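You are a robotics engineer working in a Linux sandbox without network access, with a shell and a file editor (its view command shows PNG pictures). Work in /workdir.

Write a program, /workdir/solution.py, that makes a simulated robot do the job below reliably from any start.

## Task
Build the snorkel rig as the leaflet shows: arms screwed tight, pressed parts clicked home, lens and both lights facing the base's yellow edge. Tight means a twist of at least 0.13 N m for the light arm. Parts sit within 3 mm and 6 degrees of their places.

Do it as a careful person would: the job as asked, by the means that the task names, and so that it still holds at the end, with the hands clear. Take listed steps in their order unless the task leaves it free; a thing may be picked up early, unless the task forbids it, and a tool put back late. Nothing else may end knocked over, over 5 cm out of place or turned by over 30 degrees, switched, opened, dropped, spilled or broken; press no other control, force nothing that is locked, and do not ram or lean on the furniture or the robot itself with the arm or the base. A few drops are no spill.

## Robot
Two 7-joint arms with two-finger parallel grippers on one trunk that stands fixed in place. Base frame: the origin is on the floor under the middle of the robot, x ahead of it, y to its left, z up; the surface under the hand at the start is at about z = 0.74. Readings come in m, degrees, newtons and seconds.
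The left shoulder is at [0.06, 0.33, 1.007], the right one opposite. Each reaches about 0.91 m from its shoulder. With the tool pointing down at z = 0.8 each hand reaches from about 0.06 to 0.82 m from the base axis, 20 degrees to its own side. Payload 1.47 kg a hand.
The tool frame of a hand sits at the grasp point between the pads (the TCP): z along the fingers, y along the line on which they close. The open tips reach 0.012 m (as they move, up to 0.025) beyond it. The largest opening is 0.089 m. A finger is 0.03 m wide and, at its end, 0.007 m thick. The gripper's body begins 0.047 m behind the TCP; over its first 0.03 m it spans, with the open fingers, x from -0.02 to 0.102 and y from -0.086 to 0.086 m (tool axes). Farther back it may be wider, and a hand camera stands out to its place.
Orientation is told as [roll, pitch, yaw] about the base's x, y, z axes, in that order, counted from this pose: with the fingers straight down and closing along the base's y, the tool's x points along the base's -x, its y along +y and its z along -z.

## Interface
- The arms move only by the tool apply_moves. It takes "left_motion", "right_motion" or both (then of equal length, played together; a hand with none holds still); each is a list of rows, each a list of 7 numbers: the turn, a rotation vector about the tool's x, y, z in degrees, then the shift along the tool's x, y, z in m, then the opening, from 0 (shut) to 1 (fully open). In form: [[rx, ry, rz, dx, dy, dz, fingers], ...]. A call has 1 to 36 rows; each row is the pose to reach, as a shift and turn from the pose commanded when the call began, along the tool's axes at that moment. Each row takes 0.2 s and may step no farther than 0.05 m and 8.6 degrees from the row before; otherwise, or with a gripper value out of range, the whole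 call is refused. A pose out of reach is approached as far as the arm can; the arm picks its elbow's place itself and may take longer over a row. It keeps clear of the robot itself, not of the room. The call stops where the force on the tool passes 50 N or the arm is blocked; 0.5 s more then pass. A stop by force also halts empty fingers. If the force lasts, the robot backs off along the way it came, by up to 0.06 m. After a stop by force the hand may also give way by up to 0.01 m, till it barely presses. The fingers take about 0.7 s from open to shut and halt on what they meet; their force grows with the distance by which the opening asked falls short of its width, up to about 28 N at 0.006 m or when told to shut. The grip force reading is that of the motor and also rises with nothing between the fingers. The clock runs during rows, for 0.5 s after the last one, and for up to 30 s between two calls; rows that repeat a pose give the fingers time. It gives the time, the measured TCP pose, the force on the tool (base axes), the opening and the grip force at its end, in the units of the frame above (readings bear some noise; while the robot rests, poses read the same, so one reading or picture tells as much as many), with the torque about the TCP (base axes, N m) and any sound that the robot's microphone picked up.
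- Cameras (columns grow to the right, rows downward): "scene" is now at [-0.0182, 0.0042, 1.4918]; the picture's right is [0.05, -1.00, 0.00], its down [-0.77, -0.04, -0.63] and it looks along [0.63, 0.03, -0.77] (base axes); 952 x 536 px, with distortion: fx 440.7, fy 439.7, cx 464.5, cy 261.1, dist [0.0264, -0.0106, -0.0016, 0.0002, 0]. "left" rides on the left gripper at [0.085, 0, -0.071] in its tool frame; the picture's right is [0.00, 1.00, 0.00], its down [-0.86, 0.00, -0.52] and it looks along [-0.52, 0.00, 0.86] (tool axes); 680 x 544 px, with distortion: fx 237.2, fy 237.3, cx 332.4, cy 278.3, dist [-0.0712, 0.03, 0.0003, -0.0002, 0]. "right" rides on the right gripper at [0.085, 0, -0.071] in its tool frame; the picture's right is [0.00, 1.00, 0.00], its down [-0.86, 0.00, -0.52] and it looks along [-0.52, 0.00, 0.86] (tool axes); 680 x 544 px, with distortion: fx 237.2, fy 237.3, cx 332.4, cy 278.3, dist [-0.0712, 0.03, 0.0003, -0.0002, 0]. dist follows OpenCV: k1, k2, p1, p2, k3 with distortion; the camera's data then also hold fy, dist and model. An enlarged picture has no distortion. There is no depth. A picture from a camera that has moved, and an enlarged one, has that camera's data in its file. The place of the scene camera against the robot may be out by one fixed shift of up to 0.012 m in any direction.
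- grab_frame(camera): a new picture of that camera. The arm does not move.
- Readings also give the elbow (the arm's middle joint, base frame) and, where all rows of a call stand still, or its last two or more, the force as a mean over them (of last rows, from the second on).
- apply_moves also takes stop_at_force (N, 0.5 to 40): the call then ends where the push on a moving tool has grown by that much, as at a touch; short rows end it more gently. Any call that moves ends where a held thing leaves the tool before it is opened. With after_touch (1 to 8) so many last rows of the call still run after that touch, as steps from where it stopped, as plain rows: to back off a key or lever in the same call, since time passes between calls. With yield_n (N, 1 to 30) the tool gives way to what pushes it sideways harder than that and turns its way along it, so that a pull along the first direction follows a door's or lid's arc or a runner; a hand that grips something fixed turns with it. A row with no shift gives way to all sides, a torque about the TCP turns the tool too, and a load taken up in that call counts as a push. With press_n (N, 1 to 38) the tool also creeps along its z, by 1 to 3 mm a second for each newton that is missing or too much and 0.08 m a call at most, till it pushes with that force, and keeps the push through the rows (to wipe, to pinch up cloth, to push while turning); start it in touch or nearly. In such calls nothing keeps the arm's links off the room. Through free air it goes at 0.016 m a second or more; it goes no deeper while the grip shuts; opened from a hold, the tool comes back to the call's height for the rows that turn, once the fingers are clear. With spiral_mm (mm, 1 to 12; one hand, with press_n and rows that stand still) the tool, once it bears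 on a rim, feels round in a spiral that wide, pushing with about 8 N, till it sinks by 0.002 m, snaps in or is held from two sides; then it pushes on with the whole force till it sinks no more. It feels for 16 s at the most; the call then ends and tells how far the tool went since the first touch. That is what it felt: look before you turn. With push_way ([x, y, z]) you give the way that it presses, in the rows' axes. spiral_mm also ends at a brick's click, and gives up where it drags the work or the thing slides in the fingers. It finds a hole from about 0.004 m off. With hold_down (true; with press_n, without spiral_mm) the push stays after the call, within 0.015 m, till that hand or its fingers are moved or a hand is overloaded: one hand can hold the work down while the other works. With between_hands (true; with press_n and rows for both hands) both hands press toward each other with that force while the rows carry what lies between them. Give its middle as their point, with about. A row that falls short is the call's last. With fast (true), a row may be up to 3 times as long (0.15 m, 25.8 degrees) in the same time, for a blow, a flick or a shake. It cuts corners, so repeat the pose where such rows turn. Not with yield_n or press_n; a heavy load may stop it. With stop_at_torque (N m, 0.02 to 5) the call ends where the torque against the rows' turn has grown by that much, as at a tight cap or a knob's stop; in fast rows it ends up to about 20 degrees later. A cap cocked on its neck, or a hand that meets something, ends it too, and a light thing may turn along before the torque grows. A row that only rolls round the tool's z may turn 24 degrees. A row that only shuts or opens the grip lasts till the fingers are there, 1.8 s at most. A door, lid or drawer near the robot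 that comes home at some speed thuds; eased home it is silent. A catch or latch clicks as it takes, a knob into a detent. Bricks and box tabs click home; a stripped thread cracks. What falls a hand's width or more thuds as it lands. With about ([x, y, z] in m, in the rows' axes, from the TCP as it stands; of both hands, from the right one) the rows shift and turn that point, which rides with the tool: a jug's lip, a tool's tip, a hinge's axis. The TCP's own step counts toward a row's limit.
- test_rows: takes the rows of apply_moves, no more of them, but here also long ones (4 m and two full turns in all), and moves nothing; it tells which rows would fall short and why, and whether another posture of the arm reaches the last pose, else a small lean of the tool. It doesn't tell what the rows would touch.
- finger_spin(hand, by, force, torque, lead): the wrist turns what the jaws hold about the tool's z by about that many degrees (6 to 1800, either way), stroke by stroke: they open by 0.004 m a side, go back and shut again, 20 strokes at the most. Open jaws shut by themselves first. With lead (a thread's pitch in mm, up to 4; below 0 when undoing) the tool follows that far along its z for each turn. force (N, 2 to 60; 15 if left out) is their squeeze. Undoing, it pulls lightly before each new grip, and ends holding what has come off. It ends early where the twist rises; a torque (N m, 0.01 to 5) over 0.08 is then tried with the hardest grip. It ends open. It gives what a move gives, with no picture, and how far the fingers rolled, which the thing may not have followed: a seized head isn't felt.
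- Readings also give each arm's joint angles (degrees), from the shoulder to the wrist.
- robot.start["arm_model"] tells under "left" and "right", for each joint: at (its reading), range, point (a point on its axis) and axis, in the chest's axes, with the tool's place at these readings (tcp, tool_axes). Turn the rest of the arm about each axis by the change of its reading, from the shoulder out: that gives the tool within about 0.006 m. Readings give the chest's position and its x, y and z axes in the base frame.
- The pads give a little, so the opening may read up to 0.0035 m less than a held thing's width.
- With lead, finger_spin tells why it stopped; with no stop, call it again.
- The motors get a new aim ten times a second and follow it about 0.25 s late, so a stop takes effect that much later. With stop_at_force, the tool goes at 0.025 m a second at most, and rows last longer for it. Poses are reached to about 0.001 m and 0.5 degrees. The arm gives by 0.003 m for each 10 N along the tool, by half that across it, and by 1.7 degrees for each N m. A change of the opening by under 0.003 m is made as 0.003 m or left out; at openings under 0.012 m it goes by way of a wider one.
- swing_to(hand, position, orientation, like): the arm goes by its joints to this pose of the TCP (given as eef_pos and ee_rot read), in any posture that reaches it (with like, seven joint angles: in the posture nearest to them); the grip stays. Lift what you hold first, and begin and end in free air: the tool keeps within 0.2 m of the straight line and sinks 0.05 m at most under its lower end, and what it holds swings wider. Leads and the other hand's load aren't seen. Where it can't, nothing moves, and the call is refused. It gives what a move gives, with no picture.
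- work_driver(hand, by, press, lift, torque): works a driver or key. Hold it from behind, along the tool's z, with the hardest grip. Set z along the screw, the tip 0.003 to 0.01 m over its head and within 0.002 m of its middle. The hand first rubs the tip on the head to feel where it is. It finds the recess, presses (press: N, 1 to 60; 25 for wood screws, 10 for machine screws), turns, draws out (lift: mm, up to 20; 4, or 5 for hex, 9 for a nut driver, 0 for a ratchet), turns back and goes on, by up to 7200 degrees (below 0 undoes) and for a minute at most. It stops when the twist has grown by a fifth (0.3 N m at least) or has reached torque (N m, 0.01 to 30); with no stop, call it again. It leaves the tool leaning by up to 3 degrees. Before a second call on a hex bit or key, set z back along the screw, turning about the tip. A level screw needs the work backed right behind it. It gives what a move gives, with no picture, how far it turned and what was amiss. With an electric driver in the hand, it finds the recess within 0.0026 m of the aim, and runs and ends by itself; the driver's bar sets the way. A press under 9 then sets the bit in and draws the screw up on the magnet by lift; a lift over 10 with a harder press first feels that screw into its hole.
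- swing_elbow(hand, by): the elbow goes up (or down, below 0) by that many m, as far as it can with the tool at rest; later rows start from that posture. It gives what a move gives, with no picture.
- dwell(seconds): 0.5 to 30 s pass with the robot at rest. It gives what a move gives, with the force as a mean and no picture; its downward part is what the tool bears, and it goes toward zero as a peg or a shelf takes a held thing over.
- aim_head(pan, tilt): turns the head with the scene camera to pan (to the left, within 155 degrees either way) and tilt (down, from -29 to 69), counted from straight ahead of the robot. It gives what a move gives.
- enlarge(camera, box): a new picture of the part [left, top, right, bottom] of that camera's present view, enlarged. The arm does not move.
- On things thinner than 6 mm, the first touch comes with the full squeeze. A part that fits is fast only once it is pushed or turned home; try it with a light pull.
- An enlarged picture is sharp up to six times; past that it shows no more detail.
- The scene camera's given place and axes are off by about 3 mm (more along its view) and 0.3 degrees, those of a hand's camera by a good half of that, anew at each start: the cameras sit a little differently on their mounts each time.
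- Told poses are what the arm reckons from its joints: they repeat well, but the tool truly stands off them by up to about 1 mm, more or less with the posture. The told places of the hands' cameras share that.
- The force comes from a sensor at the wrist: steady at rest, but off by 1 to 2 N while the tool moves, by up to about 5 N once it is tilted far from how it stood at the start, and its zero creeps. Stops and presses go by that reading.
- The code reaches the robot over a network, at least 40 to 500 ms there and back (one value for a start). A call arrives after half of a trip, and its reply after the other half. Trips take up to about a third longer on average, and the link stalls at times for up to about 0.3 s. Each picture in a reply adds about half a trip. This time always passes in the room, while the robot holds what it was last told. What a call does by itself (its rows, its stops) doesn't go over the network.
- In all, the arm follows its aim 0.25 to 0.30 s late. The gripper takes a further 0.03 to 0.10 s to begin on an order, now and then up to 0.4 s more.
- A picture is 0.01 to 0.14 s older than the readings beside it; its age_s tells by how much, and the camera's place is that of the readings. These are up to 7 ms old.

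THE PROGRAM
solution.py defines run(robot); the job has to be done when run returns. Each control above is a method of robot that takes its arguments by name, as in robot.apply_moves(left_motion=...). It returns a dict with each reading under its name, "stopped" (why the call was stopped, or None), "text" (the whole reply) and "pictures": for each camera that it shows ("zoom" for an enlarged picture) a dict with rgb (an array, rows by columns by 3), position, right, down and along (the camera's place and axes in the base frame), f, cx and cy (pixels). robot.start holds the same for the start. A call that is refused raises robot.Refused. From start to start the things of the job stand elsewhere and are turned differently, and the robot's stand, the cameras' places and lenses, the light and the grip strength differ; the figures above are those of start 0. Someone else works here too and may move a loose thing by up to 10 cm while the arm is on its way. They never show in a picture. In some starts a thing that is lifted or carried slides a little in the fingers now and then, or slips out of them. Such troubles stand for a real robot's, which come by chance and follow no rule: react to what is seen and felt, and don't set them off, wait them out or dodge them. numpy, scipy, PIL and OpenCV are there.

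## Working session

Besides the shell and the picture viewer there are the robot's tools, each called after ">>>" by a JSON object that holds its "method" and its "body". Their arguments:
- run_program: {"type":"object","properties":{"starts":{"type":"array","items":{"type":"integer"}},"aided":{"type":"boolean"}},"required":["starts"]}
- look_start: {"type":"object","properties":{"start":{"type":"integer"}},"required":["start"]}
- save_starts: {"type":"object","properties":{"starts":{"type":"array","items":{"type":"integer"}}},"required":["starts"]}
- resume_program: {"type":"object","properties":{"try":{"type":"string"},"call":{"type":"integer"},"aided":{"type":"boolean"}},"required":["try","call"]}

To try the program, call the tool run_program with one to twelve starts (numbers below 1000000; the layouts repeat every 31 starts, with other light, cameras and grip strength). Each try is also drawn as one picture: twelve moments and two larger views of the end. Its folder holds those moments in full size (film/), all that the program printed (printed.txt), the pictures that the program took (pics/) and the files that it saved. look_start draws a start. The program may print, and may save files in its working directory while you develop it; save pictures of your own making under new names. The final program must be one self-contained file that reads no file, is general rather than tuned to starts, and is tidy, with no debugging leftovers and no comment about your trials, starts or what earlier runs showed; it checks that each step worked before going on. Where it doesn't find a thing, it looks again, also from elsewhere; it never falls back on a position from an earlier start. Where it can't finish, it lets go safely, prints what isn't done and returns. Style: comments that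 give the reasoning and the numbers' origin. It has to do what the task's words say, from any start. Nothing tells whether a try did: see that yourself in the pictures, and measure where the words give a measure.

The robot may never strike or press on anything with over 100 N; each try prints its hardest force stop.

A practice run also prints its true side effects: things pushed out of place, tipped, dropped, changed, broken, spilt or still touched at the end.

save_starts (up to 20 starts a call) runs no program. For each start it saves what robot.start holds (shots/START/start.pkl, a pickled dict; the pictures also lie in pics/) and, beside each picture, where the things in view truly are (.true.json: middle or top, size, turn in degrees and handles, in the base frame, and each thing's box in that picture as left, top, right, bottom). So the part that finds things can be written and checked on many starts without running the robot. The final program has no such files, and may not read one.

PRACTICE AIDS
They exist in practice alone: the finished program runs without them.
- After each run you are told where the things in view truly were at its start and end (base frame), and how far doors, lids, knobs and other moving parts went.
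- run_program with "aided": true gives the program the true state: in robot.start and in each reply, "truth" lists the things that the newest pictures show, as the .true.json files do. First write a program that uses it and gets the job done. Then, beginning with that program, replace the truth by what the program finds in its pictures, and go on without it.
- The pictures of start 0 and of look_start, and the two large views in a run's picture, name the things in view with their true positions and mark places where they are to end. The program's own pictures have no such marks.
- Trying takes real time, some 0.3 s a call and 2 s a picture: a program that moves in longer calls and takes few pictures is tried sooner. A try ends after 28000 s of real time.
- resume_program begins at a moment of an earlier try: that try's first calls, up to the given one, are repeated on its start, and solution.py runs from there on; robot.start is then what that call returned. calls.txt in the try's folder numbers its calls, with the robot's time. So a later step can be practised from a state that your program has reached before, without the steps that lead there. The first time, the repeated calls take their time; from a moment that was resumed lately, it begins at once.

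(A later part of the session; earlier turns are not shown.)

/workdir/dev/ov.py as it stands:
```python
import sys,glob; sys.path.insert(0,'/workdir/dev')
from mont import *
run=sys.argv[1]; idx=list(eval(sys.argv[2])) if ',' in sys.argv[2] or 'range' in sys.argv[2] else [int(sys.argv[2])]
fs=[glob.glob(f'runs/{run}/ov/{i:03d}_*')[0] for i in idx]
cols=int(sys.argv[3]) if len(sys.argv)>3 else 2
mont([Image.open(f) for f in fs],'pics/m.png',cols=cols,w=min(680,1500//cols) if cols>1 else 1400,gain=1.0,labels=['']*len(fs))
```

```bash
cd /workdir && cat src/29_camera.py src/28_bench.py
```

```text
# ----------------------------------------------------------------------------------------------
# The cameras
# ----------------------------------------------------------------------------------------------

class Camera:
    """What the head's and the hands' cameras have in common."""

    def __init__(self, robot, name, picture):
        self.robot, self.name = robot, name
        self.whole = View(picture)
        self.table_rgb = table_colour(self.whole)

    def frame(self):
        """The camera as it stands now, to tell what it would show."""
        return self.whole

    def box(self, points):
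        """The frame-shaped part of the picture that holds these points, for an enlargement of up to 5."""
        frame = self.frame()
        uv = np.clip(frame.project(points), 0, frame.size)
        half = np.clip((np.ptp(uv, axis=0) / frame.size).max(), 0.2, 1) * frame.size / 2
        middle = np.clip((uv.min(0) + uv.max(0)) / 2, half, frame.size - half)
        return np.r_[middle - half, middle + half]

    def enlarged(self, box):
        return self.robot.enlarge(camera=self.name, box=[int(round(b)) for b in box])["pictures"]["zoom"]

    def view(self, picture):
        frame = self.frame()
        return View(picture, frame.pose, frame.blockers)

    def look(self, points, margin=0.0):
        """An enlarged view of these points and so much round them."""
        return self.view(self.enlarged(self.box(np.vstack([points + way * margin for way in (X, Y, -X, -Y)]))))

    def finder(self, view, centre):
        """The maps of a close view. Their grain of 1.2 mm is about the width of the parts' finest walls."""
        return Finder(view, self.table_rgb, centre, 1.2 * MM)

    def panorama(self, points):
        """One view of these points at a finer grain than a single picture has, joined from four."""
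        box = self.box(points).reshape(2, 2)
        cuts, overlap = np.linspace(*box, 3), 0.03 * (box[1] - box[0])
        tiles = [[(cuts[i, 0], cuts[j, 1]) - overlap, (cuts[i + 1, 0], cuts[j + 1, 1]) + overlap]
                 for i in (0, 1) for j in (0, 1)]
        pictures = [self.enlarged(np.clip(tile, 0, self.whole.size).ravel()) for tile in tiles]
        f = np.mean([p["f"] for p in pictures])
        corners = np.array([(np.array(corner) - (p["cx"], p["cy"])) / p["f"]
                            for p in pictures for corner in ((0, 0), p["rgb"].shape[1::-1])]) * f
        centre, size = -corners.min(0), tuple(int(n) for n in np.ptp(corners, axis=0))
        rgb = np.zeros((*size[::-1], 3), np.uint8)
        for p in pictures:
            k = f / p["f"]
            warp = np.array([[k, 0, centre[0] - k * p["cx"]], [0, k, centre[1] - k * p["cy"]]])
            cv2.warpAffine(np.ascontiguousarray(p["rgb"]), warp, size, rgb, cv2.INTER_LINEAR, cv2.BORDER_TRANSPARENT)
        return self.view(dict(pictures[0], rgb=rgb, f=f, fy=f, cx=centre[0], cy=centre[1]))


class HandCamera(Camera):
    def __init__(self, hand):
        super().__init__(hand.robot, hand.name, hand.robot.start["pictures"][hand.name])
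        self.hand = hand
        # By the robot's description it looks inward by 31.15 degrees.
        self.on_tool = pose(HAND_EYE, turn(Y, -31.15) @ np.array([Y, -X, Z]).T)

    def frame(self, tool=None):
        tool = self.hand.aim if tool is None else tool
        return self.whole.place(tool @ self.on_tool, [(finger_shape(round(self.hand.opening / MM)), tool)])

    def calibrate(self):
        """Finds how the camera truly sits from its own open fingers, which is what it has to guide.

        The spreads are those told for a hand camera's mount: 0.17 degrees, most shift along its view.
        A finger's edges lie 2.5 mm apart, so the fit is begun at that spacing, out to three spreads.
        """
        tool, fingers = self.hand.aim, finger_shape(round(self.hand.opening / MM))
        tips = fingers.rims[fingers.rims[:, 13] > 0, :3]
        views = [self.look(carry(tool, tips[side * tips[:, 1] > 0]), 0.005) for side in (-1, 1)]
        for view in views:
            view.blockers = []
        axes = views[0].pose[:3, :3]
        shifts = np.array([*itertools.product(range(-1, 2), range(-1, 2), range(-3, 4))]) @ axes.T * 2.5 * MM
        T, met = best_fit(views, [(fingers, tool)], shifts, stiffness(0.17, (1.5, 1.5, 2.5), axes), 3 * MM)
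        if met > 0.3:
            self.on_tool = inverse(T) @ tool @ self.on_tool
        return met
# ----------------------------------------------------------------------------------------------
# What is known of the table and the things on it
# ----------------------------------------------------------------------------------------------

FOUND, SURE = 0.5, 0.65  # scores: a wrong thing or pose stays under the first, a right one mostly passes the second
FURNITURE = ("leaflet", "board", "stand", "rest")
ON_TABLE, ASKEW = stiffness((0.3, 0.3, 5), (6, 6, 0.3)), stiffness(8, (6, 6, 0.3))
CLOSE_FLAT, CLOSE_ASKEW = stiffness((0.3, 0.3, 5), (6, 6, 0.5)), stiffness(8, 7)

# Rounds of a search: the score that counts, how many of the usual, fallen and tumbled ways of lying
# are tried, at how many patches of the thing's colour, and how far round each (in the thing's radii).
FROM_AFAR = ((0.7, 1, 5, 0.6), (0.6, 1, 5, 0.6), (0.6, 2, 5, 0.6), (FOUND, 2, 5, 0.6), (FOUND, 1, 5, 1.0))
FROM_NEAR = ((0.75, 2, 3, 0.9), (FOUND, 3, 2, 0.9))


def lowered(kind, T, eye, floor=TABLE_Z):
    """T slid along the line of sight, which a picture tells least about, till the thing touches a level floor."""
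    way = eye - carry(T, kind.shape.middle)
    return shifted(T, way / way[2] * (floor - carry(T, kind.shape.hull)[:, 2].min()))


class Thing:
    """A thing of the kit: loose at a pose, mounted at a seat (a pose on the base), or neither:
    then it is in a hand or not found."""

    def __init__(self, kind, base=None):
        self.kind, self.base = kind, base
        self.loose = self.seat = None
        self.views = []  # finders of the hands' cameras, since it came to lie where it is
        self.last = None  # its likeliest pose while it is lost

    @property
    def pose(self):
        if self.seat is None:
            return self.loose
        return None if self.base.pose is None else self.base.pose @ self.seat

    @property
    def body(self):
        return self.kind.shape, self.pose

    @property
    def middle(self):
        return carry(self.pose, self.kind.shape.middle)

    def lay(self, T, views=()):
        self.loose, self.views = T, list(views)
        if T is not None:
            self.last = None

    def lose(self, last):
        self.loose, self.views, self.last = None, [], last


class Bench:
    def __init__(self):
        self.base = Thing(KINDS["base"])
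        self.things = [self.base] + [Thing(kind, self.base) for kind in KINDS.values() if kind.name != "base"
                                     for _ in range(kind.count)]
        self.rim = None
        self.covered = np.zeros((0, 3))  # points of the table that the head doesn't see bare
        self.strays = []  # point clouds of what the head sees there and can't name
        self.mistaken = []  # (kind, place) of finds that a close look didn't bear out

    def all(self, *names):
        return [thing for thing in self.things if thing.kind.name in names]

    def placed(self, *without):
        return [thing for thing in self.things if thing.pose is not None and thing not in without]

    def missing(self):
        return [thing for thing in self.things
                if thing.loose is None and thing.seat is None and thing.kind.name not in FURNITURE]

    def bodies(self, *without):
        return [thing.body for thing in self.placed(*without)]

    def riders(self, thing, T):
        """The mounted parts that come along if this thing is at T: none but for the base."""
        return [(other.kind.shape, T @ other.seat) for other in self.things
                if other.seat is not None and thing is self.base]

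    def inland(self, points):
        """How far inside the table's rim each point lies."""
        return np.array([cv2.pointPolygonTest(self.rim, (float(p[0]), float(p[1])), True) for p in points])

    def rested(self, thing, T, eye=None):
        """T set exactly as the thing has to rest there, or None if it may be leaning on something.

        Clear of all else it lies on the table in one of its few ways. Among other things only standing
        upright is sure: on the table or a holder, or at any height in a seat of the rig.
        """
        kind, floor = thing.kind, TABLE_Z
        points, middle = carry(T, kind.rough.hull), carry(T, kind.shape.middle)
        if all(shape.gap(carry(inverse(P), points)).min() > 8 * MM for shape, P in self.bodies(thing)):
            down = T[:3, :3] @ kind.downs[(kind.downs @ T[2, :3]).argmin()]
            flat = pose(middle, resting(down) @ T[:3, :3]) @ pose(-kind.shape.middle)
            return lowered(kind, flat, middle + UP if eye is None else eye) if down[2] < np.cos(np.radians(160)) else None
        for name, height in (("stand", 6), ("board", 12), ("base", 10)):
            holder, = self.all(name)
            if holder is not thing and holder.pose is not None:
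                if holder.kind.shape.gap(carry(inverse(holder.pose), [[*T[:2, 3], TABLE_Z + 5 * MM]])) < 0:
                    floor = max(TABLE_Z + height * MM, T[2, 3] if name == "base" else 0)
        return upright(*T[:2, 3], floor, yaw_of(T)) if lean_of(T) < 3 and abs(T[2, 3] - floor) < 3 * MM else None

    def cloud(self, *without):
        """Points on all that a hand could hit, the wall behind the table included."""
        ends = self.rim[np.argsort(self.rim[:, 0])[2:]]
        wall = [(*xy, z) for xy in np.linspace(*ends, 40) for z in np.arange(TABLE_Z, 1.3, 0.04)]
        lost = [carry(thing.last, thing.kind.cloud) for thing in self.missing() if thing.last is not None]
        known = [carry(thing.pose, thing.kind.cloud) for thing in self.placed(*without)]
        return np.vstack([wall, *known, *lost, *self.strays])

    def free_spots(self, *without, count=6):
        """Places with room to put a part down, seen to be bare, near the robot where both hands get at them."""
        spots = level_grid((0.3, 0.62), (-0.5, 0.5), 0.02).reshape(-1, 3)
        room = np.minimum(cKDTree(self.cloud(*without)[:, :2]).query(spots[:, :2])[0], self.inland(spots))
        unsure = cKDTree(self.covered).query(spots)[0] < 0.05
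        merit = np.minimum(room, 0.11) - 0.15 * np.hypot(spots[:, 0] - 0.4, 0.5 * spots[:, 1]) - 0.1 * unsure
        merit[room < 0.05] = -np.inf
        picks = []
        while len(picks) < count and np.isfinite(merit.max()):
            picks.append(spots[merit.argmax()])
            merit[np.linalg.norm(spots - picks[-1], axis=1) < 0.1] = -np.inf
        return picks

    def find_table(self, finder):
        """Takes the table's rim, and the leaflet from the wide patch of table that it hides."""
        grid = level_grid((0.1, 1.25), (-0.85, 0.85), 5 * MM)
        bare = finder.bare(grid)

        def largest(mask, rows, columns):
            mask = cv2.morphologyEx(mask.astype(np.uint8), cv2.MORPH_OPEN, np.ones((rows, columns), np.uint8))
            _, labels, stats, _ = cv2.connectedComponentsWithStats(mask, connectivity=4)
            return labels == 1 + stats[1:, 4].argmax() if len(stats) > 1 else mask > 0
        self.rim = cv2.boxPoints(cv2.minAreaRect(grid[largest(bare, 5, 5)][:, :2].astype(np.float32)))
        within = (self.inland(grid.reshape(-1, 3)) > 0.02).reshape(bare.shape)
        patch = grid[largest(within & ~bare, 13, 61)]
        if len(patch):
            leaflet, = self.all("leaflet")
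            kind, foot = leaflet.kind, patch[patch[:, 0] < patch[:, 0].min() + 0.05]
            T = kind.lying(turn(UP, -90) @ kind.usual[0], foot[:, 0].min() + 0.08, foot[:, 1].mean(), TABLE_Z)
            fits = [fit([finder.view], [(kind.shape, shifted(T, by))], stiffness((1, 1, 5), (20, 20, 1)), 0.012)[0]
                    for by in level_grid((-0.18, 0.1), (-0.06, 0.061), 0.015, 0).reshape(-1, 3)]
            leaflet.lay(max(fits, key=lambda P: finder.rating(kind, P, [])))

    def review(self, finder):
        """Notes where the table is bare; gives the loose things that the view no longer shows at their places."""
        grid = level_grid((0.24, 0.7), (-0.58, 0.58), 5 * MM)
        self.covered = grid[cv2.dilate(finder.bare(grid).astype(np.uint8), np.ones((2, 2))) == 0]

        def gone(thing):
            others = self.bodies(thing)
            T, _ = fit([finder.view], [thing.body], stiffness(1, 3), 3 * MM, others)
            score, in_sight = finder.score(thing.kind, T, others)
            return in_sight > 0.3 and (score < 0.45 or distance(T, thing.pose) > 0.008)
        return [thing for thing in self.placed(*self.all("leaflet")) if thing.seat is None and gone(thing)]

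    def settled(self, kind, T, eye):
        """T slid along the line of sight till the thing rests on the table, the base or a wooden holder."""
        if kind.name in FURNITURE or kind.name == "base" or kind.raised and lean_of(T) < 20:
            return T
        holders = [thing.body for thing in self.all("board", "stand", "rest", "base") if thing.pose is not None]
        for height in range(17):
            T = lowered(kind, T, eye, TABLE_Z + height * MM)
            if all(shape.gap(carry(inverse(P) @ T, kind.rough.hull)).min() > -1.5 * MM for shape, P in holders):
                break
        return T

    def clashes(self, kind, T):
        """Whether a part at this pose would sit deep inside another. Holders don't count: heights are found later."""
        points, middle = carry(T, kind.rough.patches[:, :3]), carry(T, kind.shape.middle)
        return kind.colour != "wood" and any(
            thing.kind is kind and np.linalg.norm(thing.middle - middle) < 0.02
            or (thing.kind.shape.gap(carry(inverse(thing.pose), points)) < 0).mean() > 0.04
            for thing in self.placed() if thing.kind.colour != "wood")

    def seek(self, finder, things, rounds):
        """Seeks these things anew. The surest finds are taken first, as they explain rival patches away.

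        What isn't found stays where it was believed to be: an obstacle, and a place to look at closely.
        From afar it takes a good score to overrule what a hand's camera has seen.
        """
        believed, tried, eye = {thing: (thing.loose, thing.views) for thing in things}, {}, finder.view.eye
        for thing in things:
            thing.lay(None)
        for (least, ways, seeds, width), thing in itertools.product(rounds, things):
            if thing.loose is not None:
                continue
            kind, known = thing.kind, self.bodies()
            best = (max(least, 0.75) if believed[thing][1] and rounds is FROM_AFAR else least, None)
            rivals = finder.rivals(kind, known)
            wrong = [place for other, place in self.mistaken if other is kind and rounds is FROM_AFAR]
            for way, place in itertools.product(range(ways), finder.seeds(kind, rivals, self.rim)[:seeds]):
                key = (kind.name, way, width, *np.round(place[:2] / 0.01))
                if key not in tried:
                    rotations = (kind.usual, kind.fallen, kind.tumbled)[way]
                    poses = kind.all_yaws(rotations, place, TABLE_Z + kind.raised * (way == 0), 15 * (way == 2))
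                    spread = ASKEW if way or kind.askew else ON_TABLE
                    tried[key] = [fit([finder.view], [(kind.shape, self.settled(kind, T, eye))], spread, 5 * MM, known)[0]
                                  for T in finder.search(kind, poses, max(0.02, width * kind.shape.radius), rivals)]
                for T in tried[key]:
                    rating = finder.rating(kind, T, known + self.riders(thing, T), rivals) - 0.03 * way
                    fresh = all(np.linalg.norm(carry(T, kind.shape.middle) - place) > 0.015 for place in wrong)
                    if rating > best[0] and fresh and not self.clashes(kind, T):
                        best = (rating, T)
                if best[0] > 0.8:
                    break
            thing.lay(best[1])
        for thing, (T, views) in believed.items():
            if thing.loose is not None:
                thing.lay(self.settled(thing.kind, thing.loose, eye))
            elif T is not None and not (thing.kind.count > 1 and self.clashes(thing.kind, T)):
                thing.lay(T, views)

    def pin_down(self, finder, thing, radius):
        """Takes a loose thing's exact pose from a close view, about radius from where it was; gives its score."""
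        kind, before, others = thing.kind, thing.pose, self.bodies(thing)
        sure = 0.85 if kind.askew else SURE  # a light's barrel fits however it is rolled

        def fitted(T, views, spread=CLOSE_ASKEW):
            T, _ = fit([each.view for each in views], [(kind.shape, T)], spread, 5 * MM, others)
            ratings = [each.rating(kind, T, others) for each in views]
            return min(ratings[0], np.mean(ratings)), T, views

        def flat(starts, views):
            poses = [P for P in (self.rested(thing, T, finder.view.eye) for T in starts) if P is not None]
            return max((fitted(P, views, CLOSE_FLAT) for P in poses), key=first, default=(-1, before, []))

        def climbed(starts, views):
            """A free fit can bend to the picture's errors, so it has to be clearly better than a flat one.
            Edges pull only from a few mm away, so it is also begun tipped to each side."""
            level = flat(starts, views)
            if level[0] > sure:
                return level
            best = max((fitted(T, views) for T in starts), key=first)
            tip = np.clip(6 * MM / kind.shape.radius, 0.06, 0.2)
            for _ in range(3):
                about = carry(best[1], kind.shape.middle)
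                tipped = max((fitted(nudged(best[1], np.r_[way * tip, 0, 0, 0], about), views)
                              for way in (X, -X, Y, -Y)), key=first)
                if tipped[0] < best[0] + 0.01:
                    break
                best = tipped
            level = max(level, flat([best[1]], views), key=first)
            return level if level[0] > best[0] - 0.08 else best

        @functools.cache
        def nearby():
            poses = kind.all_yaws([before[:3, :3], *(kind.usual if kind.askew else [])], carry(before, kind.shape.middle),
                                  carry(before, kind.shape.hull)[:, 2].min())
            return [before, *finder.search(kind, poses, radius, finder.rivals(kind, others))]

        @functools.cache
        def otherwise():
            self.seek(finder, [thing], FROM_NEAR)
            return [before if thing.pose is None else thing.pose]

        def sought(views):
            best = climbed([before], views) if len(views) > 1 else (-1, before, [])
            for starts in (nearby, otherwise):
                if best[0] < sure:
                    found = climbed(starts(), views)
                    best = found if found[0] > best[0] + 0.08 else best
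            return best

        # Earlier views tell what one alone can't, but count only as long as the thing hasn't moved.
        score, T, views = sought([finder, *thing.views[:2]])
        if score < FOUND and len(views) > 1:
            score, T, views = sought([finder])
        thing.lay(kind.nearest_alike(T, before), views)
        return score
```

```bash
cd /workdir && W=250 dev/lg 018_start3 | sed -n '/== filter/,$p' | head -64
```

```text
231c124 ===== filter [-8 -26.6 14.4] cpu70
239c127 route filter 1.4s r0(1.1)d8w5 r0(1.7)d8w5
245c130 go r [611 -248 890]y104l[0 0] 6s 
245c131 inspect filter r [615.6 -246.4 746 ]y102.4l0.3 d[4.5 1.1 0 ]r[-0.1 -0.3 -1.7] 0.99 n1 err[-0.6 0.6 0 ]y-1t0/0 #28
249c134 inspect filter r d[0.2 0.1 -0.1]r[0 -0.2 0.7] 0.96 n2 err[-0.4 0.7 -0.1]y0t0/0 #29
257c139 apply r [522.9 70.9 919.9] F[-0.6, 0.0, -0.3] Tz0.0 w0.0 the held thing left the tool
257c139 NOGO r [476 232 914]y177l[0 0] 3s q[-1 47 62 82 -42 76 92] at [523 71 920]y152l[0 0] the filter slipped out of the hand
257c139 TROUBLE the filter slipped out of the hand
257c139 ===== filter [-8 -26.6 14.4] cpu73
261c145 SEEK far 1s filter:0.94 [540.3 6.2 757.5]y128.3l88.2 err[-3.3 -1 0.6]t90/88 #30
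261c145 STUDY filter
269c148 go r [482 1 858]y-142l[0 0] 8s 
269c149 inspect filter r [543.8 8.7 764.3]y-35.5l101.9 d[3.7 1.5 -1.3]r[-8.5 -10.8 1.2] 0.78 n1 err[0.3 0.5 -0.7]t90/102 #31
279c153 go l [495 -6 858]y56l[0 0] 10s 
279c154 inspect filter l [542.6 8.2 759 ]y-14.5l90.4 d[-1 1.1 1.4]r[7 9.1 -2.4] 0.9 n2 err[-0.6 1.6 0.7]t90/90 #32
279c154 ROUTE filter 2.8s r40(2.9)d12w5 r50(1.9)d12w5 l0(1.0)d8w5 l0(1.0)d8w5
296c159 go r [453 75 828]y-37l[-24 -32] 17s 
296c160 inspect filter r [543.8 7.5 765.2]y143.8l102.0 d[1.7 -1.4 -0.6]r[-7 -9.2 0.3] 0.71 n3 err[1.1 0.3 0.1]t90/102 #33
296c160 ROUTE filter 0.8s NONE
296c160 ROUTE grip 0.1s l0(0.2)d42w30 l0(0.2)d42w30
310c165 go l [610 48 867]y150l[0 0] 14s 
310c166 inspect grip l [610.4 48.6 739 ]y150.0l0.5 d[0.6 0.1 -1 ]r[-0.1 0.6 0 ] 0.88 n1 err[-2.2 -0.4 -0.7]t0/1 #34
314c169 inspect grip l d[0.8 -0.2 1.4]r[0.1 0.4 0.3] 0.81 n2 err[-1.4 -0.6 0.7]t0/1 #35
321c174 go l [400 -20 832]y135l[0 0] 3s 
321c175 hold grip w27.2 d[-0.4 0.1 1.4]r[0.1 0 0 ] [0.82 0.88] err[-0.3 -0.8 -1.1]t1/0 #36
330c182 inspect grip l d[-0.5 0.1 -0.6]r[0 0.3 0 ] 0.94 n1 err[-1.5 0.1 -0.3]t0/0 #37
330c182 ROUTE filter 0.8s NONE
330c182 TROUBLE no grasp takes the filter home
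330c182 ===== filter [-8 -26.6 14.4] cpu83
335c184 STUDY filter
340c187 go l [485 49 858]y146l[0 0] 6s 
340c188 inspect filter l [540 9.4 764.6]y143.8l101.9 d[-4 1.7 -0.5]r[-0.1 0.1 0.5] 0.95 n1 err[-3 2 -0.4]t90/102 #38
351c192 go r [489 60 858]y-52l[0 0] 11s 
351c193 inspect filter r [540.5 8.8 765.9]y139.9l101.7 d[0.6 -0.6 1.4]r[-0.5 0.6 -0.3] 0.83 n2 err[-2.4 1.4 1 ]t90/102 #39
351c193 ROUTE filter 0.8s NONE
351c193 TROUBLE no grasp takes the filter home
351c193 ===== filter [-8 -26.6 14.4] cpu86
358c195 STUDY filter
362c197 go l [481 50 859]y146l[0 0] 4s 
362c198 inspect filter l [539.2 8.7 764 ]y142.9l102.0 d[-1.1 0.1 -2.1]r[0.4 -0.6 -0.3] 0.95 n1 err[-3.5 1.5 -1.1]t90/102 #40
372c201 go r [489 59 857]y-52l[0 0] 10s 
372c202 inspect filter r [540.7 7.6 753 ]y146.6l93.0 d[0.9 -0.7 -5.7]r[5.5 7 0.1] 0.74 n2 err[-2.6 0.8 -6.7]t90/93 #41
372c202 ROUTE filter 1.4s NONE
372c202 TROUBLE no grasp takes the filter home
372c202 ===== filter [-8 -26.6 14.4] cpu90
379c204 STUDY filter
383c206 go l [481 49 851]y146l[0 0] 4s 
383c207 inspect filter l [539.4 8.6 764.2]y143.1l102.0 d[-0.7 0.7 5.9]r[-5.5 -7.1 -0.2] 0.95 n1 err[-3.3 1.5 -0.8]t90/102 #42
393c210 go r [489 59 857]y-52l[0 0] 10s 
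393c211 inspect filter r [539.5 9.1 763.8]y146.6l101.9 d[0 0.3 -0.4]r[0.5 -0.4 0.6] 0.67 n2 err[-3.3 1.7 -1.2]t90/102 #43
393c211 ROUTE filter 0.8s NONE
393c211 TROUBLE no grasp takes the filter home
393c211 ===== filter [-8 -26.6 14.4] cpu93
399c213 STUDY filter
404c215 go l [480 50 857]y146l[0 0] 5s 
404c216 inspect filter l [539.5 8.5 764.4]y143.0l101.9 d[0.1 -0.5 0.6]r[-0.5 0.4 -0.5] 0.95 n1 err[-3.2 1.3 -0.6]t90/102 #44
414c219 swing l [-63 -31 18 122 9 88 -8] [-141 52 136 119 -34 101 40] 3s 
420c221 go r [489 59 858]y-52l[0 0] 16s 
420c222 inspect filter r [539.4 9 763.6]y144.9l101.9 d[-0.3 0.4 -0.8]r[0.3 -0.2 0.4] 0.75 n2 err[-3.5 1.7 -1.4]t90/102 #45
420c222 ROUTE filter 0.9s NONE
420c222 TROUBLE no grasp takes the filter home
420c222 ===== filter [-8 -26.6 14.4] cpu96
426c224 STUDY filter
432c227 go l [480 50 857]y146l[0 0] 6s 
```

```bash
cd /workdir && python3 dev/ov.py 018_start3 31,32,33,38,39,41 3 && grep -n "filter" src/15_parts.py
```

```text
68:def filter_shape(s):
267:    Kind("filter", filter_shape, "red", 1, 180, fallen=(Y, turn(Y, -12) @ X), stable=(-Z, Y), raised=6,
278:    # The filter's holder leaves the housing's front bare only above it and at the cartridge's end.
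328:        Seat("filter", (-8, -26.6, 14.4), 56, 32, housing, mouths=[(0, 0, 27)]),
```

View /workdir/pics/m.png

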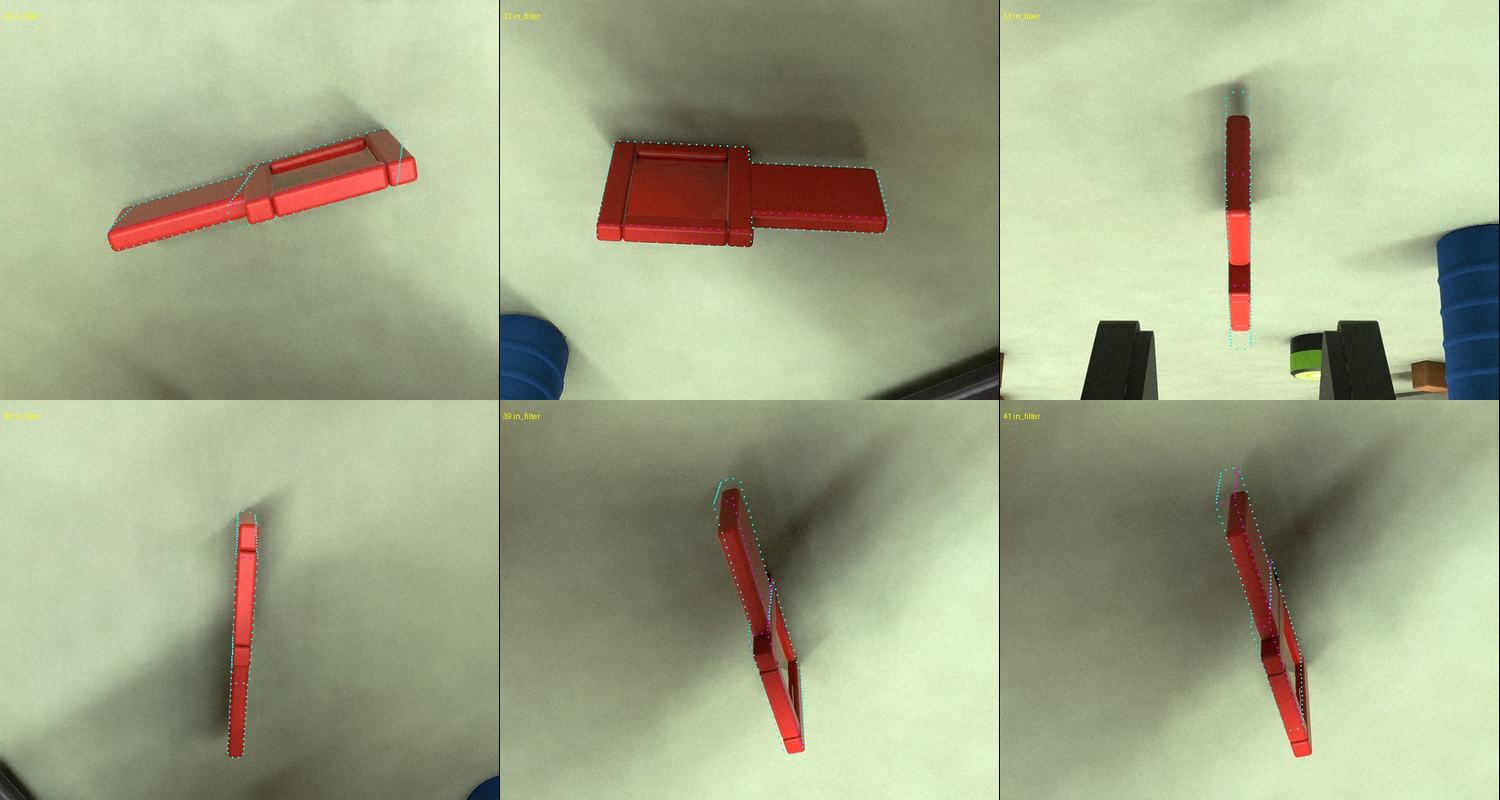

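```bash
cd /workdir && cat src/15_parts.py
```

```text
# ----------------------------------------------------------------------------------------------
# The parts of the kit
#
# Sizes are in mm, measured on the kit with the hand cameras. Each part's frame stands on its
# bottom with z up, x along the base and -y toward the yellow edge, as the leaflet has it.
# ----------------------------------------------------------------------------------------------

# Hue and its tolerance (degrees), then the ranges of saturation and value, measured on the kit
# with each camera's colours scaled so that the green table reads TABLE_RGB. The greys have no hue:
# they are told from the table by their tint and from each other mostly by their outlines.
TABLE_RGB = np.array([146.0, 160.0, 140.0])
COLOURS = {
    "orange": (24, 7, (0.80, 1.0), (0.15, 1.0)),
    "wood": (26, 7, (0.45, 0.76), (0.15, 0.8)),
    "red": (4, 11, (0.45, 1.0), (0.15, 1.0)),
    "yellow": (47, 7, (0.50, 1.0), (0.25, 1.0)),
    "green": (78, 18, (0.46, 1.0), (0.10, 1.0)),
    "teal": (173, 18, (0.38, 1.0), (0.10, 0.8)),
    "blue": (213, 12, (0.45, 1.0), (0.10, 1.0)),
    "purple": (280, 18, (0.27, 1.0), (0.10, 0.9)),
    "black": (0, 180, (0.0, 1.0), (0.0, 0.20)),
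    "slate": (0, 180, (0.0, 0.25), (0.08, 0.40)),
    "steel": (0, 180, (0.0, 0.24), (0.2, 1.0)),
    "clear": (0, 180, (0.0, 0.16), (0.28, 0.65)),
    "white": (0, 180, (0.0, 0.17), (0.36, 1.0)),
}
COLOUR_INDEX = {name: i for i, name in enumerate(COLOURS)}


def base_shape(s):
    s.box((-125, 125), (-40, 40), (0, 10), "slate", 1.5).box((-70, 70), (-42, -35.5), (4.7, 10.2), "yellow", 0.3)
    for side in (-1, 1):
        s.rod(5, (10, 100), "steel", (100 * side, 0, 0)).rod(4, (100, 114), "steel", (100 * side, 0, 0), chamfer=1.15)
        s.box((44.2 * side, 47.2 * side), (-20.2, 20.2), (8, 17), "steel", 0.3)
    s.box((-47.2, 47.2), (20.2, 23.2), (8, 17), "steel", 0.3)
    for x in ((-47.2, -32.5), (16.5, 47.2)):
        s.box(x, (-23.2, -20.2), (8, 17), "steel", 0.3)


def housing_shape(s):
    for side in (-1, 1):
        s.box((-43, 43), (19 * side, 15.8 * side), (0, 42), "clear", 0.4)
        s.box((43 * side, 39.8 * side), (-15.8, 15.8), (0, 42), "clear", 0.4)
        s.box((-8 + 21.4 * side, -8 + 19.2 * side), (-32, -19), (0, 30), "black", 0.3)
        for y in ((-32, -29.6), (-23.6, -19)):
            s.box((-8 + 14.5 * side, -8 + 19.2 * side), y, (0, 30), "black", 0.3)
    s.box((23.85, 26.5), (-15.8, 15.8), (3.2, 40), "clear", 0.4)
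    s.box((-39.8, 39.8), (-15.8, 15.8), (0, 3.2), "clear", weight=0)
    s.box((-27.2, 11.2), (-32, -19), (0, 3.2), "black", 0.3)
    s.rod(14.2, (-23.5, -19), None, (-8, 0, 21), axis=1, weight=0.3)


def camera_shape(s):
    s.box((-31, 31), (-12.1, 15), (0, 52), "white", 2.9)
    s.rod(5, (51, 52.4), "red", (18, 1.5, 0)).rod(11.3, (-14.6, -11), "black", (1.5, 0, 20), axis=1)
    s.box((-25, 25), (14, 15.2), (8, 44), "black", weight=0.3)


def cartridge_shape(s):
    s.box((-6, 6), (-14.5, 14.5), (0, 52), "purple", 1.2)


def lid_shape(s):
    s.box((-46.7, 46.7), (-22.7, 22.7), (0, 22.8), "teal", 1.0)
    s.box((-21.5, 21.5), (-11.6, 11.6), (22, 25.7), "black", 0.3)


def filter_shape(s):
    s.box((-17.5, 17.5), (-2.55, 2.55), (0, 35.3), "red", 0.5).box((-10.5, 10.5), (-2.45, 2.45), (34.5, 68), "red", 0.5)


def grip_shape(s):
    s.turned([(0, 0), (13.6, 0), (15, 1.4), (15, 84.6), (5.4, 84.6), (0, 84.6)], "blue")


def bar_shape(s):
    s.box((-116, 116), (-14, 14), (0, 8), "steel", 0.7).rod(4.9, (8, 17), "steel", chamfer=0.8)
    for x in (-100, 100):
        s.rod(5.9, (7.9, 8.05), None, (x, 0, 0))


def arm_shape(s):
    s.rod(13, (0, 15.5)).rod(7.87, (15.5, 103.1), "black").rod(5, (103.1, 114.2), "steel", chamfer=1.2)


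def float_shape(s):
    s.turned([(0, 0), (22, 0), (23, 1), (23, 41), (22, 42), (9.8, 42), (8.6, 40.8), (0, 40.8)], "orange")


def level_shape(s):
    s.rod(13.1, (0, 6.6), "black").rod(13, (6.6, 14.9), "green")
    s.rod(13.1, (14.9, 16.4), chamfer=0.7).rod(11, (16.3, 16.5), "green")


def light_shape(s):
    barrel = [(0, -30.5), (14.4, -30.5), (16, -29), (16, 28), (13, 31), (0, 31)]
    s.turned(barrel, "yellow", (0, 0, 29), axis=1).rod(16.4, (-29, -16), "black", (0, 0, 29), axis=1)
    s.turned([(0, 0), (10.1, 0), (11, 0.9), (11, 20), (0, 20)], "black").rod(5.3, (-0.05, 0.1))


def stand_shape(s):
    s.box((-35, 35), (-25, 25), (0, 16), "wood", 0.5)


def board_shape(s):
    s.box((-70, 70), (-98, 98), (0, 12), "wood", 1.0)


def rest_shape(s):
    s.box((-59, 59), (-11, 11), (0, 4), "wood")
    for x in (-65, 65):
        s.box((x - 6, x + 6), (-25, 25), (0, 14), "wood", 0.5)


def leaflet_shape(s):
    s.box((-210, 210), (0, 3), (0, 300), "white")


def tip_reach(width):
    """How far the fingertips stand beyond the TCP at an opening, as felt on the table."""
    return np.interp(width / MM, (30, 45, 60, 75, 89), (24.6, 23.4, 21, 17.2, 12)) * MM


@functools.cache
def finger_shape(opening):
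    """Both fingers in the tool frame at an opening in whole mm, as the hand cameras show them on average:
    pad, plate and rib, whose edges are exact, and the links behind them, which only hide things."""
    half, tip = opening / 2, tip_reach(opening * MM) / MM - 1.4

    def build(s):
        for side in (-1, 1):
            s.box((-14.5, 14.8), (side * half, side * (half + 2.6)), (tip - 36, tip + 0.1), None, 0.3)
            s.box((-14.7, 15.3), (side * (half + 2.4), side * (half + 7.6)), (tip - 39, tip - 0.1), None, 0.5)
            s.box((-8, 8.2), (side * (half + 7), side * (half + 13.7)), (tip - 39, tip - 6), None, 0.3)
            s.box((-15, 15), (side * (half + 2), side * (half + 40)), (tip - 70, tip - 32), weight=0)
    return Shape(build, 1.0)


@functools.cache
def gripper_shape(opening):
    """The room that a hand takes up in its tool frame at an opening in whole mm, measured in the head camera.

    All but the fingers is drawn some 5 mm too large, since it is known less well.
    """
    half, tip = opening / 2, tip_reach(opening * MM) / MM
    elbow, elbow_z = 57 + 0.41 * opening, -33 - 0.33 * opening

    def build(s):
        for side in (-1, 1):
            s.box((-15, 15), (side * half, side * (half + 7.5)), (tip - 39, tip))
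            s.box((-8, 8), (side * (half + 7), side * (half + 13.5)), (tip - 55, tip - 8))
            s.box((-15, 15), (side * half, side * (half + 17)), (tip - 58, tip - 37))
            s.box((-12, 12), (side * (half + 15), side * (half + elbow + 15) / 2), (-90, tip - 42))
            s.box((-12, 12), (side * 40, side * elbow), (-100, (tip - 42 + elbow_z) / 2))
        s.box((-30, 30), (-55, 55), (-80, -44)).box((-59, 42), (-55, 55), (-135, -75))
        s.box((68, 114), (-20, 20), (-105, -55)).box((30, 95), (-20, 20), (-128, -85))
        s.rod(60, (-310, -130))
    return Shape(build, 200.0)


X, Y, Z = np.eye(3)
BLOCK_SIDES = (Y, -Y, X, -X, Z)
DEPTHS = np.array([5.5, 8.5, 11.5, 16, 22, 30, 42]) * MM  # how far the tips may pass over a face
HAND_EYE = np.array([0.085, 0, -0.071])  # a hand's camera in its tool frame, by the robot's description


def resting(down):
    """The rotation that lays a part with this direction of its own pointing down."""
    return Rotation.align_vectors([-UP], [unit(down)])[0].as_matrix()


class Kind:
    """One sort of thing: its shapes, the colour to seek it by, the ways it can lie and be held.

    period is the turn about its z after which it is the same again (0 if round); a tube is also the
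    same upside down. usual and fallen name its own directions that may point down as it is laid out,
    and after a fall; it is put down only in a stable way. raised is how high its holder stands it; an
    askew kind seldom lies level; a soft one gives in the jaws; from the blind side its turn can't be told.
    A pinch is a closing axis and the block (x, y, z ranges) between the two faces that the pads
    may press on; on a round part these faces are lines. The first pinch is the best.
    """

    def __init__(self, name, build, colour, count=1, period=360, usual=(-Z,), fallen=(), stable=(), pinches=(),
                 raised=0.0, tube=False, askew=False, soft=False, blind=(0, 0, 0)):
        self.name, self.colour, self.count, self.period = name, colour, count, period
        self.raised, self.askew, self.soft = raised * MM, askew, soft
        self.usual, self.fallen = [resting(d) for d in usual], [resting(d) for d in fallen]
        self.stable = [resting(d) for d in stable] or self.usual + self.fallen
        self.tumbled = [resting(turn(UP, round_about) @ turn(Y, over) @ -Z) for over in range(22, 180 if fallen and not tube else 90, 22)
                        for round_about in spaced(0, period, 25 / np.sin(np.radians(over)))]
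        self.shape = Shape(build, 2.0 if name != "leaflet" else 8.0)
        self.rough = Shape(build, min(max(3.0, self.shape.radius / MM / 20), 8.0))
        self.cloud = np.vstack([self.rough.hull[::2], self.rough.patches[:, :3]])
        self.spins = [pose(rotation=turn(UP, angle)) for angle in range(0, 360, period or 15)]
        self.alike = self.spins + [pose((0, 0, self.shape.top), turn(X, 180)) @ spin for spin in self.spins if tube]
        self.downs = np.array([-(R @ same[:3, :3])[2] for R in self.stable + self.fallen for same in self.alike])
        self.grasps = [(T, width, firmness, rank + 3 * (unit(carry(T, HAND_EYE) - self.shape.middle) @ blind > 0.85))
                       for rank, pinch in enumerate(pinches) for T, width, firmness in self.grasps_on(*pinch)]

    @staticmethod
    def grasps_on(axis, *block):
        """(tool pose in the part's frame, width, firmness) for every way round to pinch this block.

        Firmness is the depth of the grip, but far less on a mere stub or off the part's middle, where
        a push would tip it. A stub may also lie near a corner of the pads, which lets a leaning hand
        reach down to it. A low part can be turned over with the pads' corners off the table only
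        between leans of 35 and 55 degrees, and no more than 4.8 mm deep. A plate that lies flat is taken by
        its edges with those corners, which end 1.4 mm over the table.
        """
        low, high = np.array(block, float).T * MM
        middle, size = (low + high) / 2, high - low
        face = np.stack(np.meshgrid(*np.linspace(low, high, 25).T), -1).reshape(-1, 3) - middle
        width, stub, plate = size @ axis, size.max() < 0.012, axis[1] == 0 and 0 < size[1] < 6 * MM
        turning = (35, 145, 215, 325) if not stub and (size * (1 - axis)).max() < 0.02 else ()
        for closing, angle in itertools.product((axis, -axis), (*range(0, 360, 10), *turning)):
            along = turn(closing, angle) @ (Y if axis[2] else -Z)
            across = np.cross(closing, along)
            axes, tips = np.c_[across, closing, along], along * tip_reach(width)
            for aside, depth in itertools.product((-0.01, 0, 0.01) if stub else (0,), DEPTHS if angle % 10 == 0 else [0.0048]):
                covered = face[np.abs(face @ across - aside) < 0.012] @ along
                if depth < np.ptp(covered) + 0.012:
                    tcp = middle + across * aside + along * (covered.min() + depth) - tips
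                    firmness = min(depth, 6 * MM) / 2 if stub else depth / 10 if abs(middle[0]) > 0.02 else depth
                    yield pose(tcp, axes), width, firmness
            if plate and abs(along[1]) > 0.5:
                down = Y * np.sign(along[1])
                corner = 0.015 * across * np.sign(round(across @ down, 3))
                yield pose(middle + down * (size[1] / 2 - 1.4 * MM) - corner - tips, axes), width, 3 * MM

    def nearest_alike(self, T, other):
        """Of the poses that leave the thing as it is at T, the one that is turned least from another."""
        return min((T @ same for same in self.alike), key=lambda P: angle_between(P, other))

    def lying(self, rotation, x, y, floor):
        """Its pose with this rotation and its middle over (x, y), resting on a level floor."""
        lowest = (self.shape.hull @ rotation[2]).min()
        middle = rotation @ self.shape.middle
        return pose((x - middle[0], y - middle[1], floor - lowest), rotation)

    def all_yaws(self, rotations, place, floor, step=None):
        """Poses at a place for these rotations, by default in steps that move its ends by some 5 mm."""
        step = step or np.clip(np.degrees(5 * MM / self.shape.radius), 3, 10)
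        return [self.lying(turn(UP, yaw) @ R, *place[:2], floor) for R in rotations
                for yaw in np.arange(0, max(self.period, 1) if abs(R[2, 2]) > 0.999 else 360, step)]


def round_pinch(radius, z):
    return [(Y, (0, 0), (-radius, radius), z)]


# In the order in which they are sought: plain and large things first, so that the greys are
# looked for only where nothing else explains the picture.
KINDS = {kind.name: kind for kind in (
    Kind("leaflet", leaflet_shape, "white", usual=[turn(X, 30) @ -Z]),
    Kind("base", base_shape, "slate"),
    Kind("float", float_shape, "orange", 4, 0, fallen=[X], pinches=round_pinch(23, (0, 42)), tube=True),
    Kind("grip", grip_shape, "blue", 2, 0, fallen=[X], pinches=round_pinch(14.9, (0, 84.6)), tube=True, soft=True),
    Kind("lid", lid_shape, "teal", 1, 180, fallen=(Z, Y, X),
         pinches=[(Y, (-45, 45), (-22.7, 22.7), (0, 23)), (Z, (-45, 45), (-22, 22), (0, 25))]),
    Kind("cartridge", cartridge_shape, "purple", 1, 180, fallen=(X, Y),
         pinches=[(axis, (-6, 6), (-14.5, 14.5), (0, 52)) for axis in (X, Y)]),
    Kind("level", level_shape, "green", 1, 0, fallen=(X, Z), pinches=round_pinch(13, (0, 16.5))),
    # A light rests on its barrel and its socket, 80 degrees over, unless it leans or its bezel's ribs hold it.
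    Kind("light", light_shape, "yellow", 2, usual=[turn(Y, a) @ -Z for a in (80, -80, 55, -55, 105, -105, 135, -135, 165, -165)],
         fallen=(-Z, Y, -Y), pinches=[(Y, (-9, 9), (-31, 31), (20, 38)), (X, (-16, 16), (-14, 27), (29, 29))],
         stable=(-Z, turn(Y, 80) @ -Z, turn(Y, -80) @ -Z), askew=True, blind=Z),
    Kind("filter", filter_shape, "red", 1, 180, fallen=(Y, turn(Y, -12) @ X), stable=(-Z, Y), raised=6,
         pinches=[(axis, (-10.6, 10.6), (-2.45, 2.45), (38, 68)) for axis in (Y, X)]),
    Kind("board", board_shape, "wood", 1, 180),
    Kind("stand", stand_shape, "wood", 1, 180),
    Kind("rest", rest_shape, "wood", 1, 180),
    Kind("arm", arm_shape, "black", 2, 0, fallen=[turn(Y, -3.4) @ X], raised=12, pinches=round_pinch(7.8, (20, 104))),
    # The bar may lie with one edge on a block of its rest.
    Kind("bar", bar_shape, "steel", 1, 180, usual=(-Z, turn(X, 16) @ -Z), stable=[-Z], askew=True,
         pinches=[(Y, (-15, 15), (-14, 14), (0, 8)), (X, (-4.9, 4.9), (0, 0), (8, 17))]),
    Kind("camera", camera_shape, "white", fallen=BLOCK_SIDES,
         pinches=[(axis, (-31, 31), (-15, 15), (0, 52)) for axis in (Y, X)]),
    # The filter's holder leaves the housing's front bare only above it and at the cartridge's end.
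    Kind("housing", housing_shape, "clear", fallen=BLOCK_SIDES,
         pinches=[(Y, (-43, 43), (-19, 19), (31, 42)), (Y, (19, 43), (-19, 19), (0, 42)),
                  (Z, (-43, 43), (-19, 19), (0, 42))]),
)}


class Seat:
    """Where a part belongs on the base (mm), and how it goes there.

    It slides the last travel mm in or on the receiver, an earlier seat's part or else the base, and
    then rests, is pressed or is screwed. The receiver's edges within span mm of the mouths (in the
    part's frame) are what the hand aims by. lean is the hand's lean that costs as much as a limit.
    """

    def __init__(self, name, place, travel, span, receiver=None, fixing=None, lean=18.0, mouths=None):
        self.kind, self.place, self.receiver = KINDS[name], pose(np.array(place) * MM), receiver
        self.travel, self.span, self.fixing, self.lean = travel * MM, span * MM, fixing, lean
        self.mouths = np.array(mouths or [(0, 0, travel)]) * MM
        self.thing = None

    def pose(self, bench):
        """Its pose in the room, by where the receiver actually sits."""
        if self.receiver is None:
            return bench.base.pose @ self.place
        return self.receiver.thing.pose @ inverse(self.receiver.place) @ self.place

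    def zone(self, bench):
        return carry(self.pose(bench), self.mouths), self.span

    def rise(self, bench, T):
        """How far over this seat a part at T is, if it is in line with it by the job's 3 mm and 6 degrees."""
        home = self.pose(bench)
        T = self.kind.nearest_alike(T, home)
        shift = (T - home)[:3, 3]
        turned = angle_between(home, T) if self.kind.period else lean_of(T)
        return shift[2] if np.hypot(*shift[:2]) < 3 * MM and turned < 6 else np.inf


def leaflet_seats():
    """The seats of the leaflet's steps 2 to 10, in its order."""
    posts = (-100, 100)
    housing = Seat("housing", (0, 0, 11), 6, 60, fixing="press")
    bar = Seat("bar", (0, 0, 95.5), 18.5, 25, mouths=[(x, 0, 18.5) for x in posts])
    arms = [Seat("arm", (x, 0, 104), 10, 25, fixing="screw", lean=0.5) for x in posts]
    return [
        housing,
        Seat("cartridge", (33.15, 0, 14.8), 38.5, 35, housing),
        Seat("camera", (-8, 0, 14.8), 38.5, 45, housing),
        Seat("lid", (0, 0, 47.2), 20, 55, housing, "press"),
        Seat("filter", (-8, -26.6, 14.4), 56, 32, housing, mouths=[(0, 0, 27)]),
        *(Seat("grip", (x, 0, 11), 103, 30) for x in posts),
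        bar,
        *arms,
        *(Seat("float", (x, 0, z), 218 - z, 40, arm) for z in (120, 162) for x, arm in zip(posts, arms)),
        Seat("level", (0, 0, 104), 8.5, 30, bar, "press"),
        *(Seat("light", (x, 0, 207.5), 10.7, 20, arm, "press", lean=32) for x, arm in zip(posts, arms)),
    ]
```

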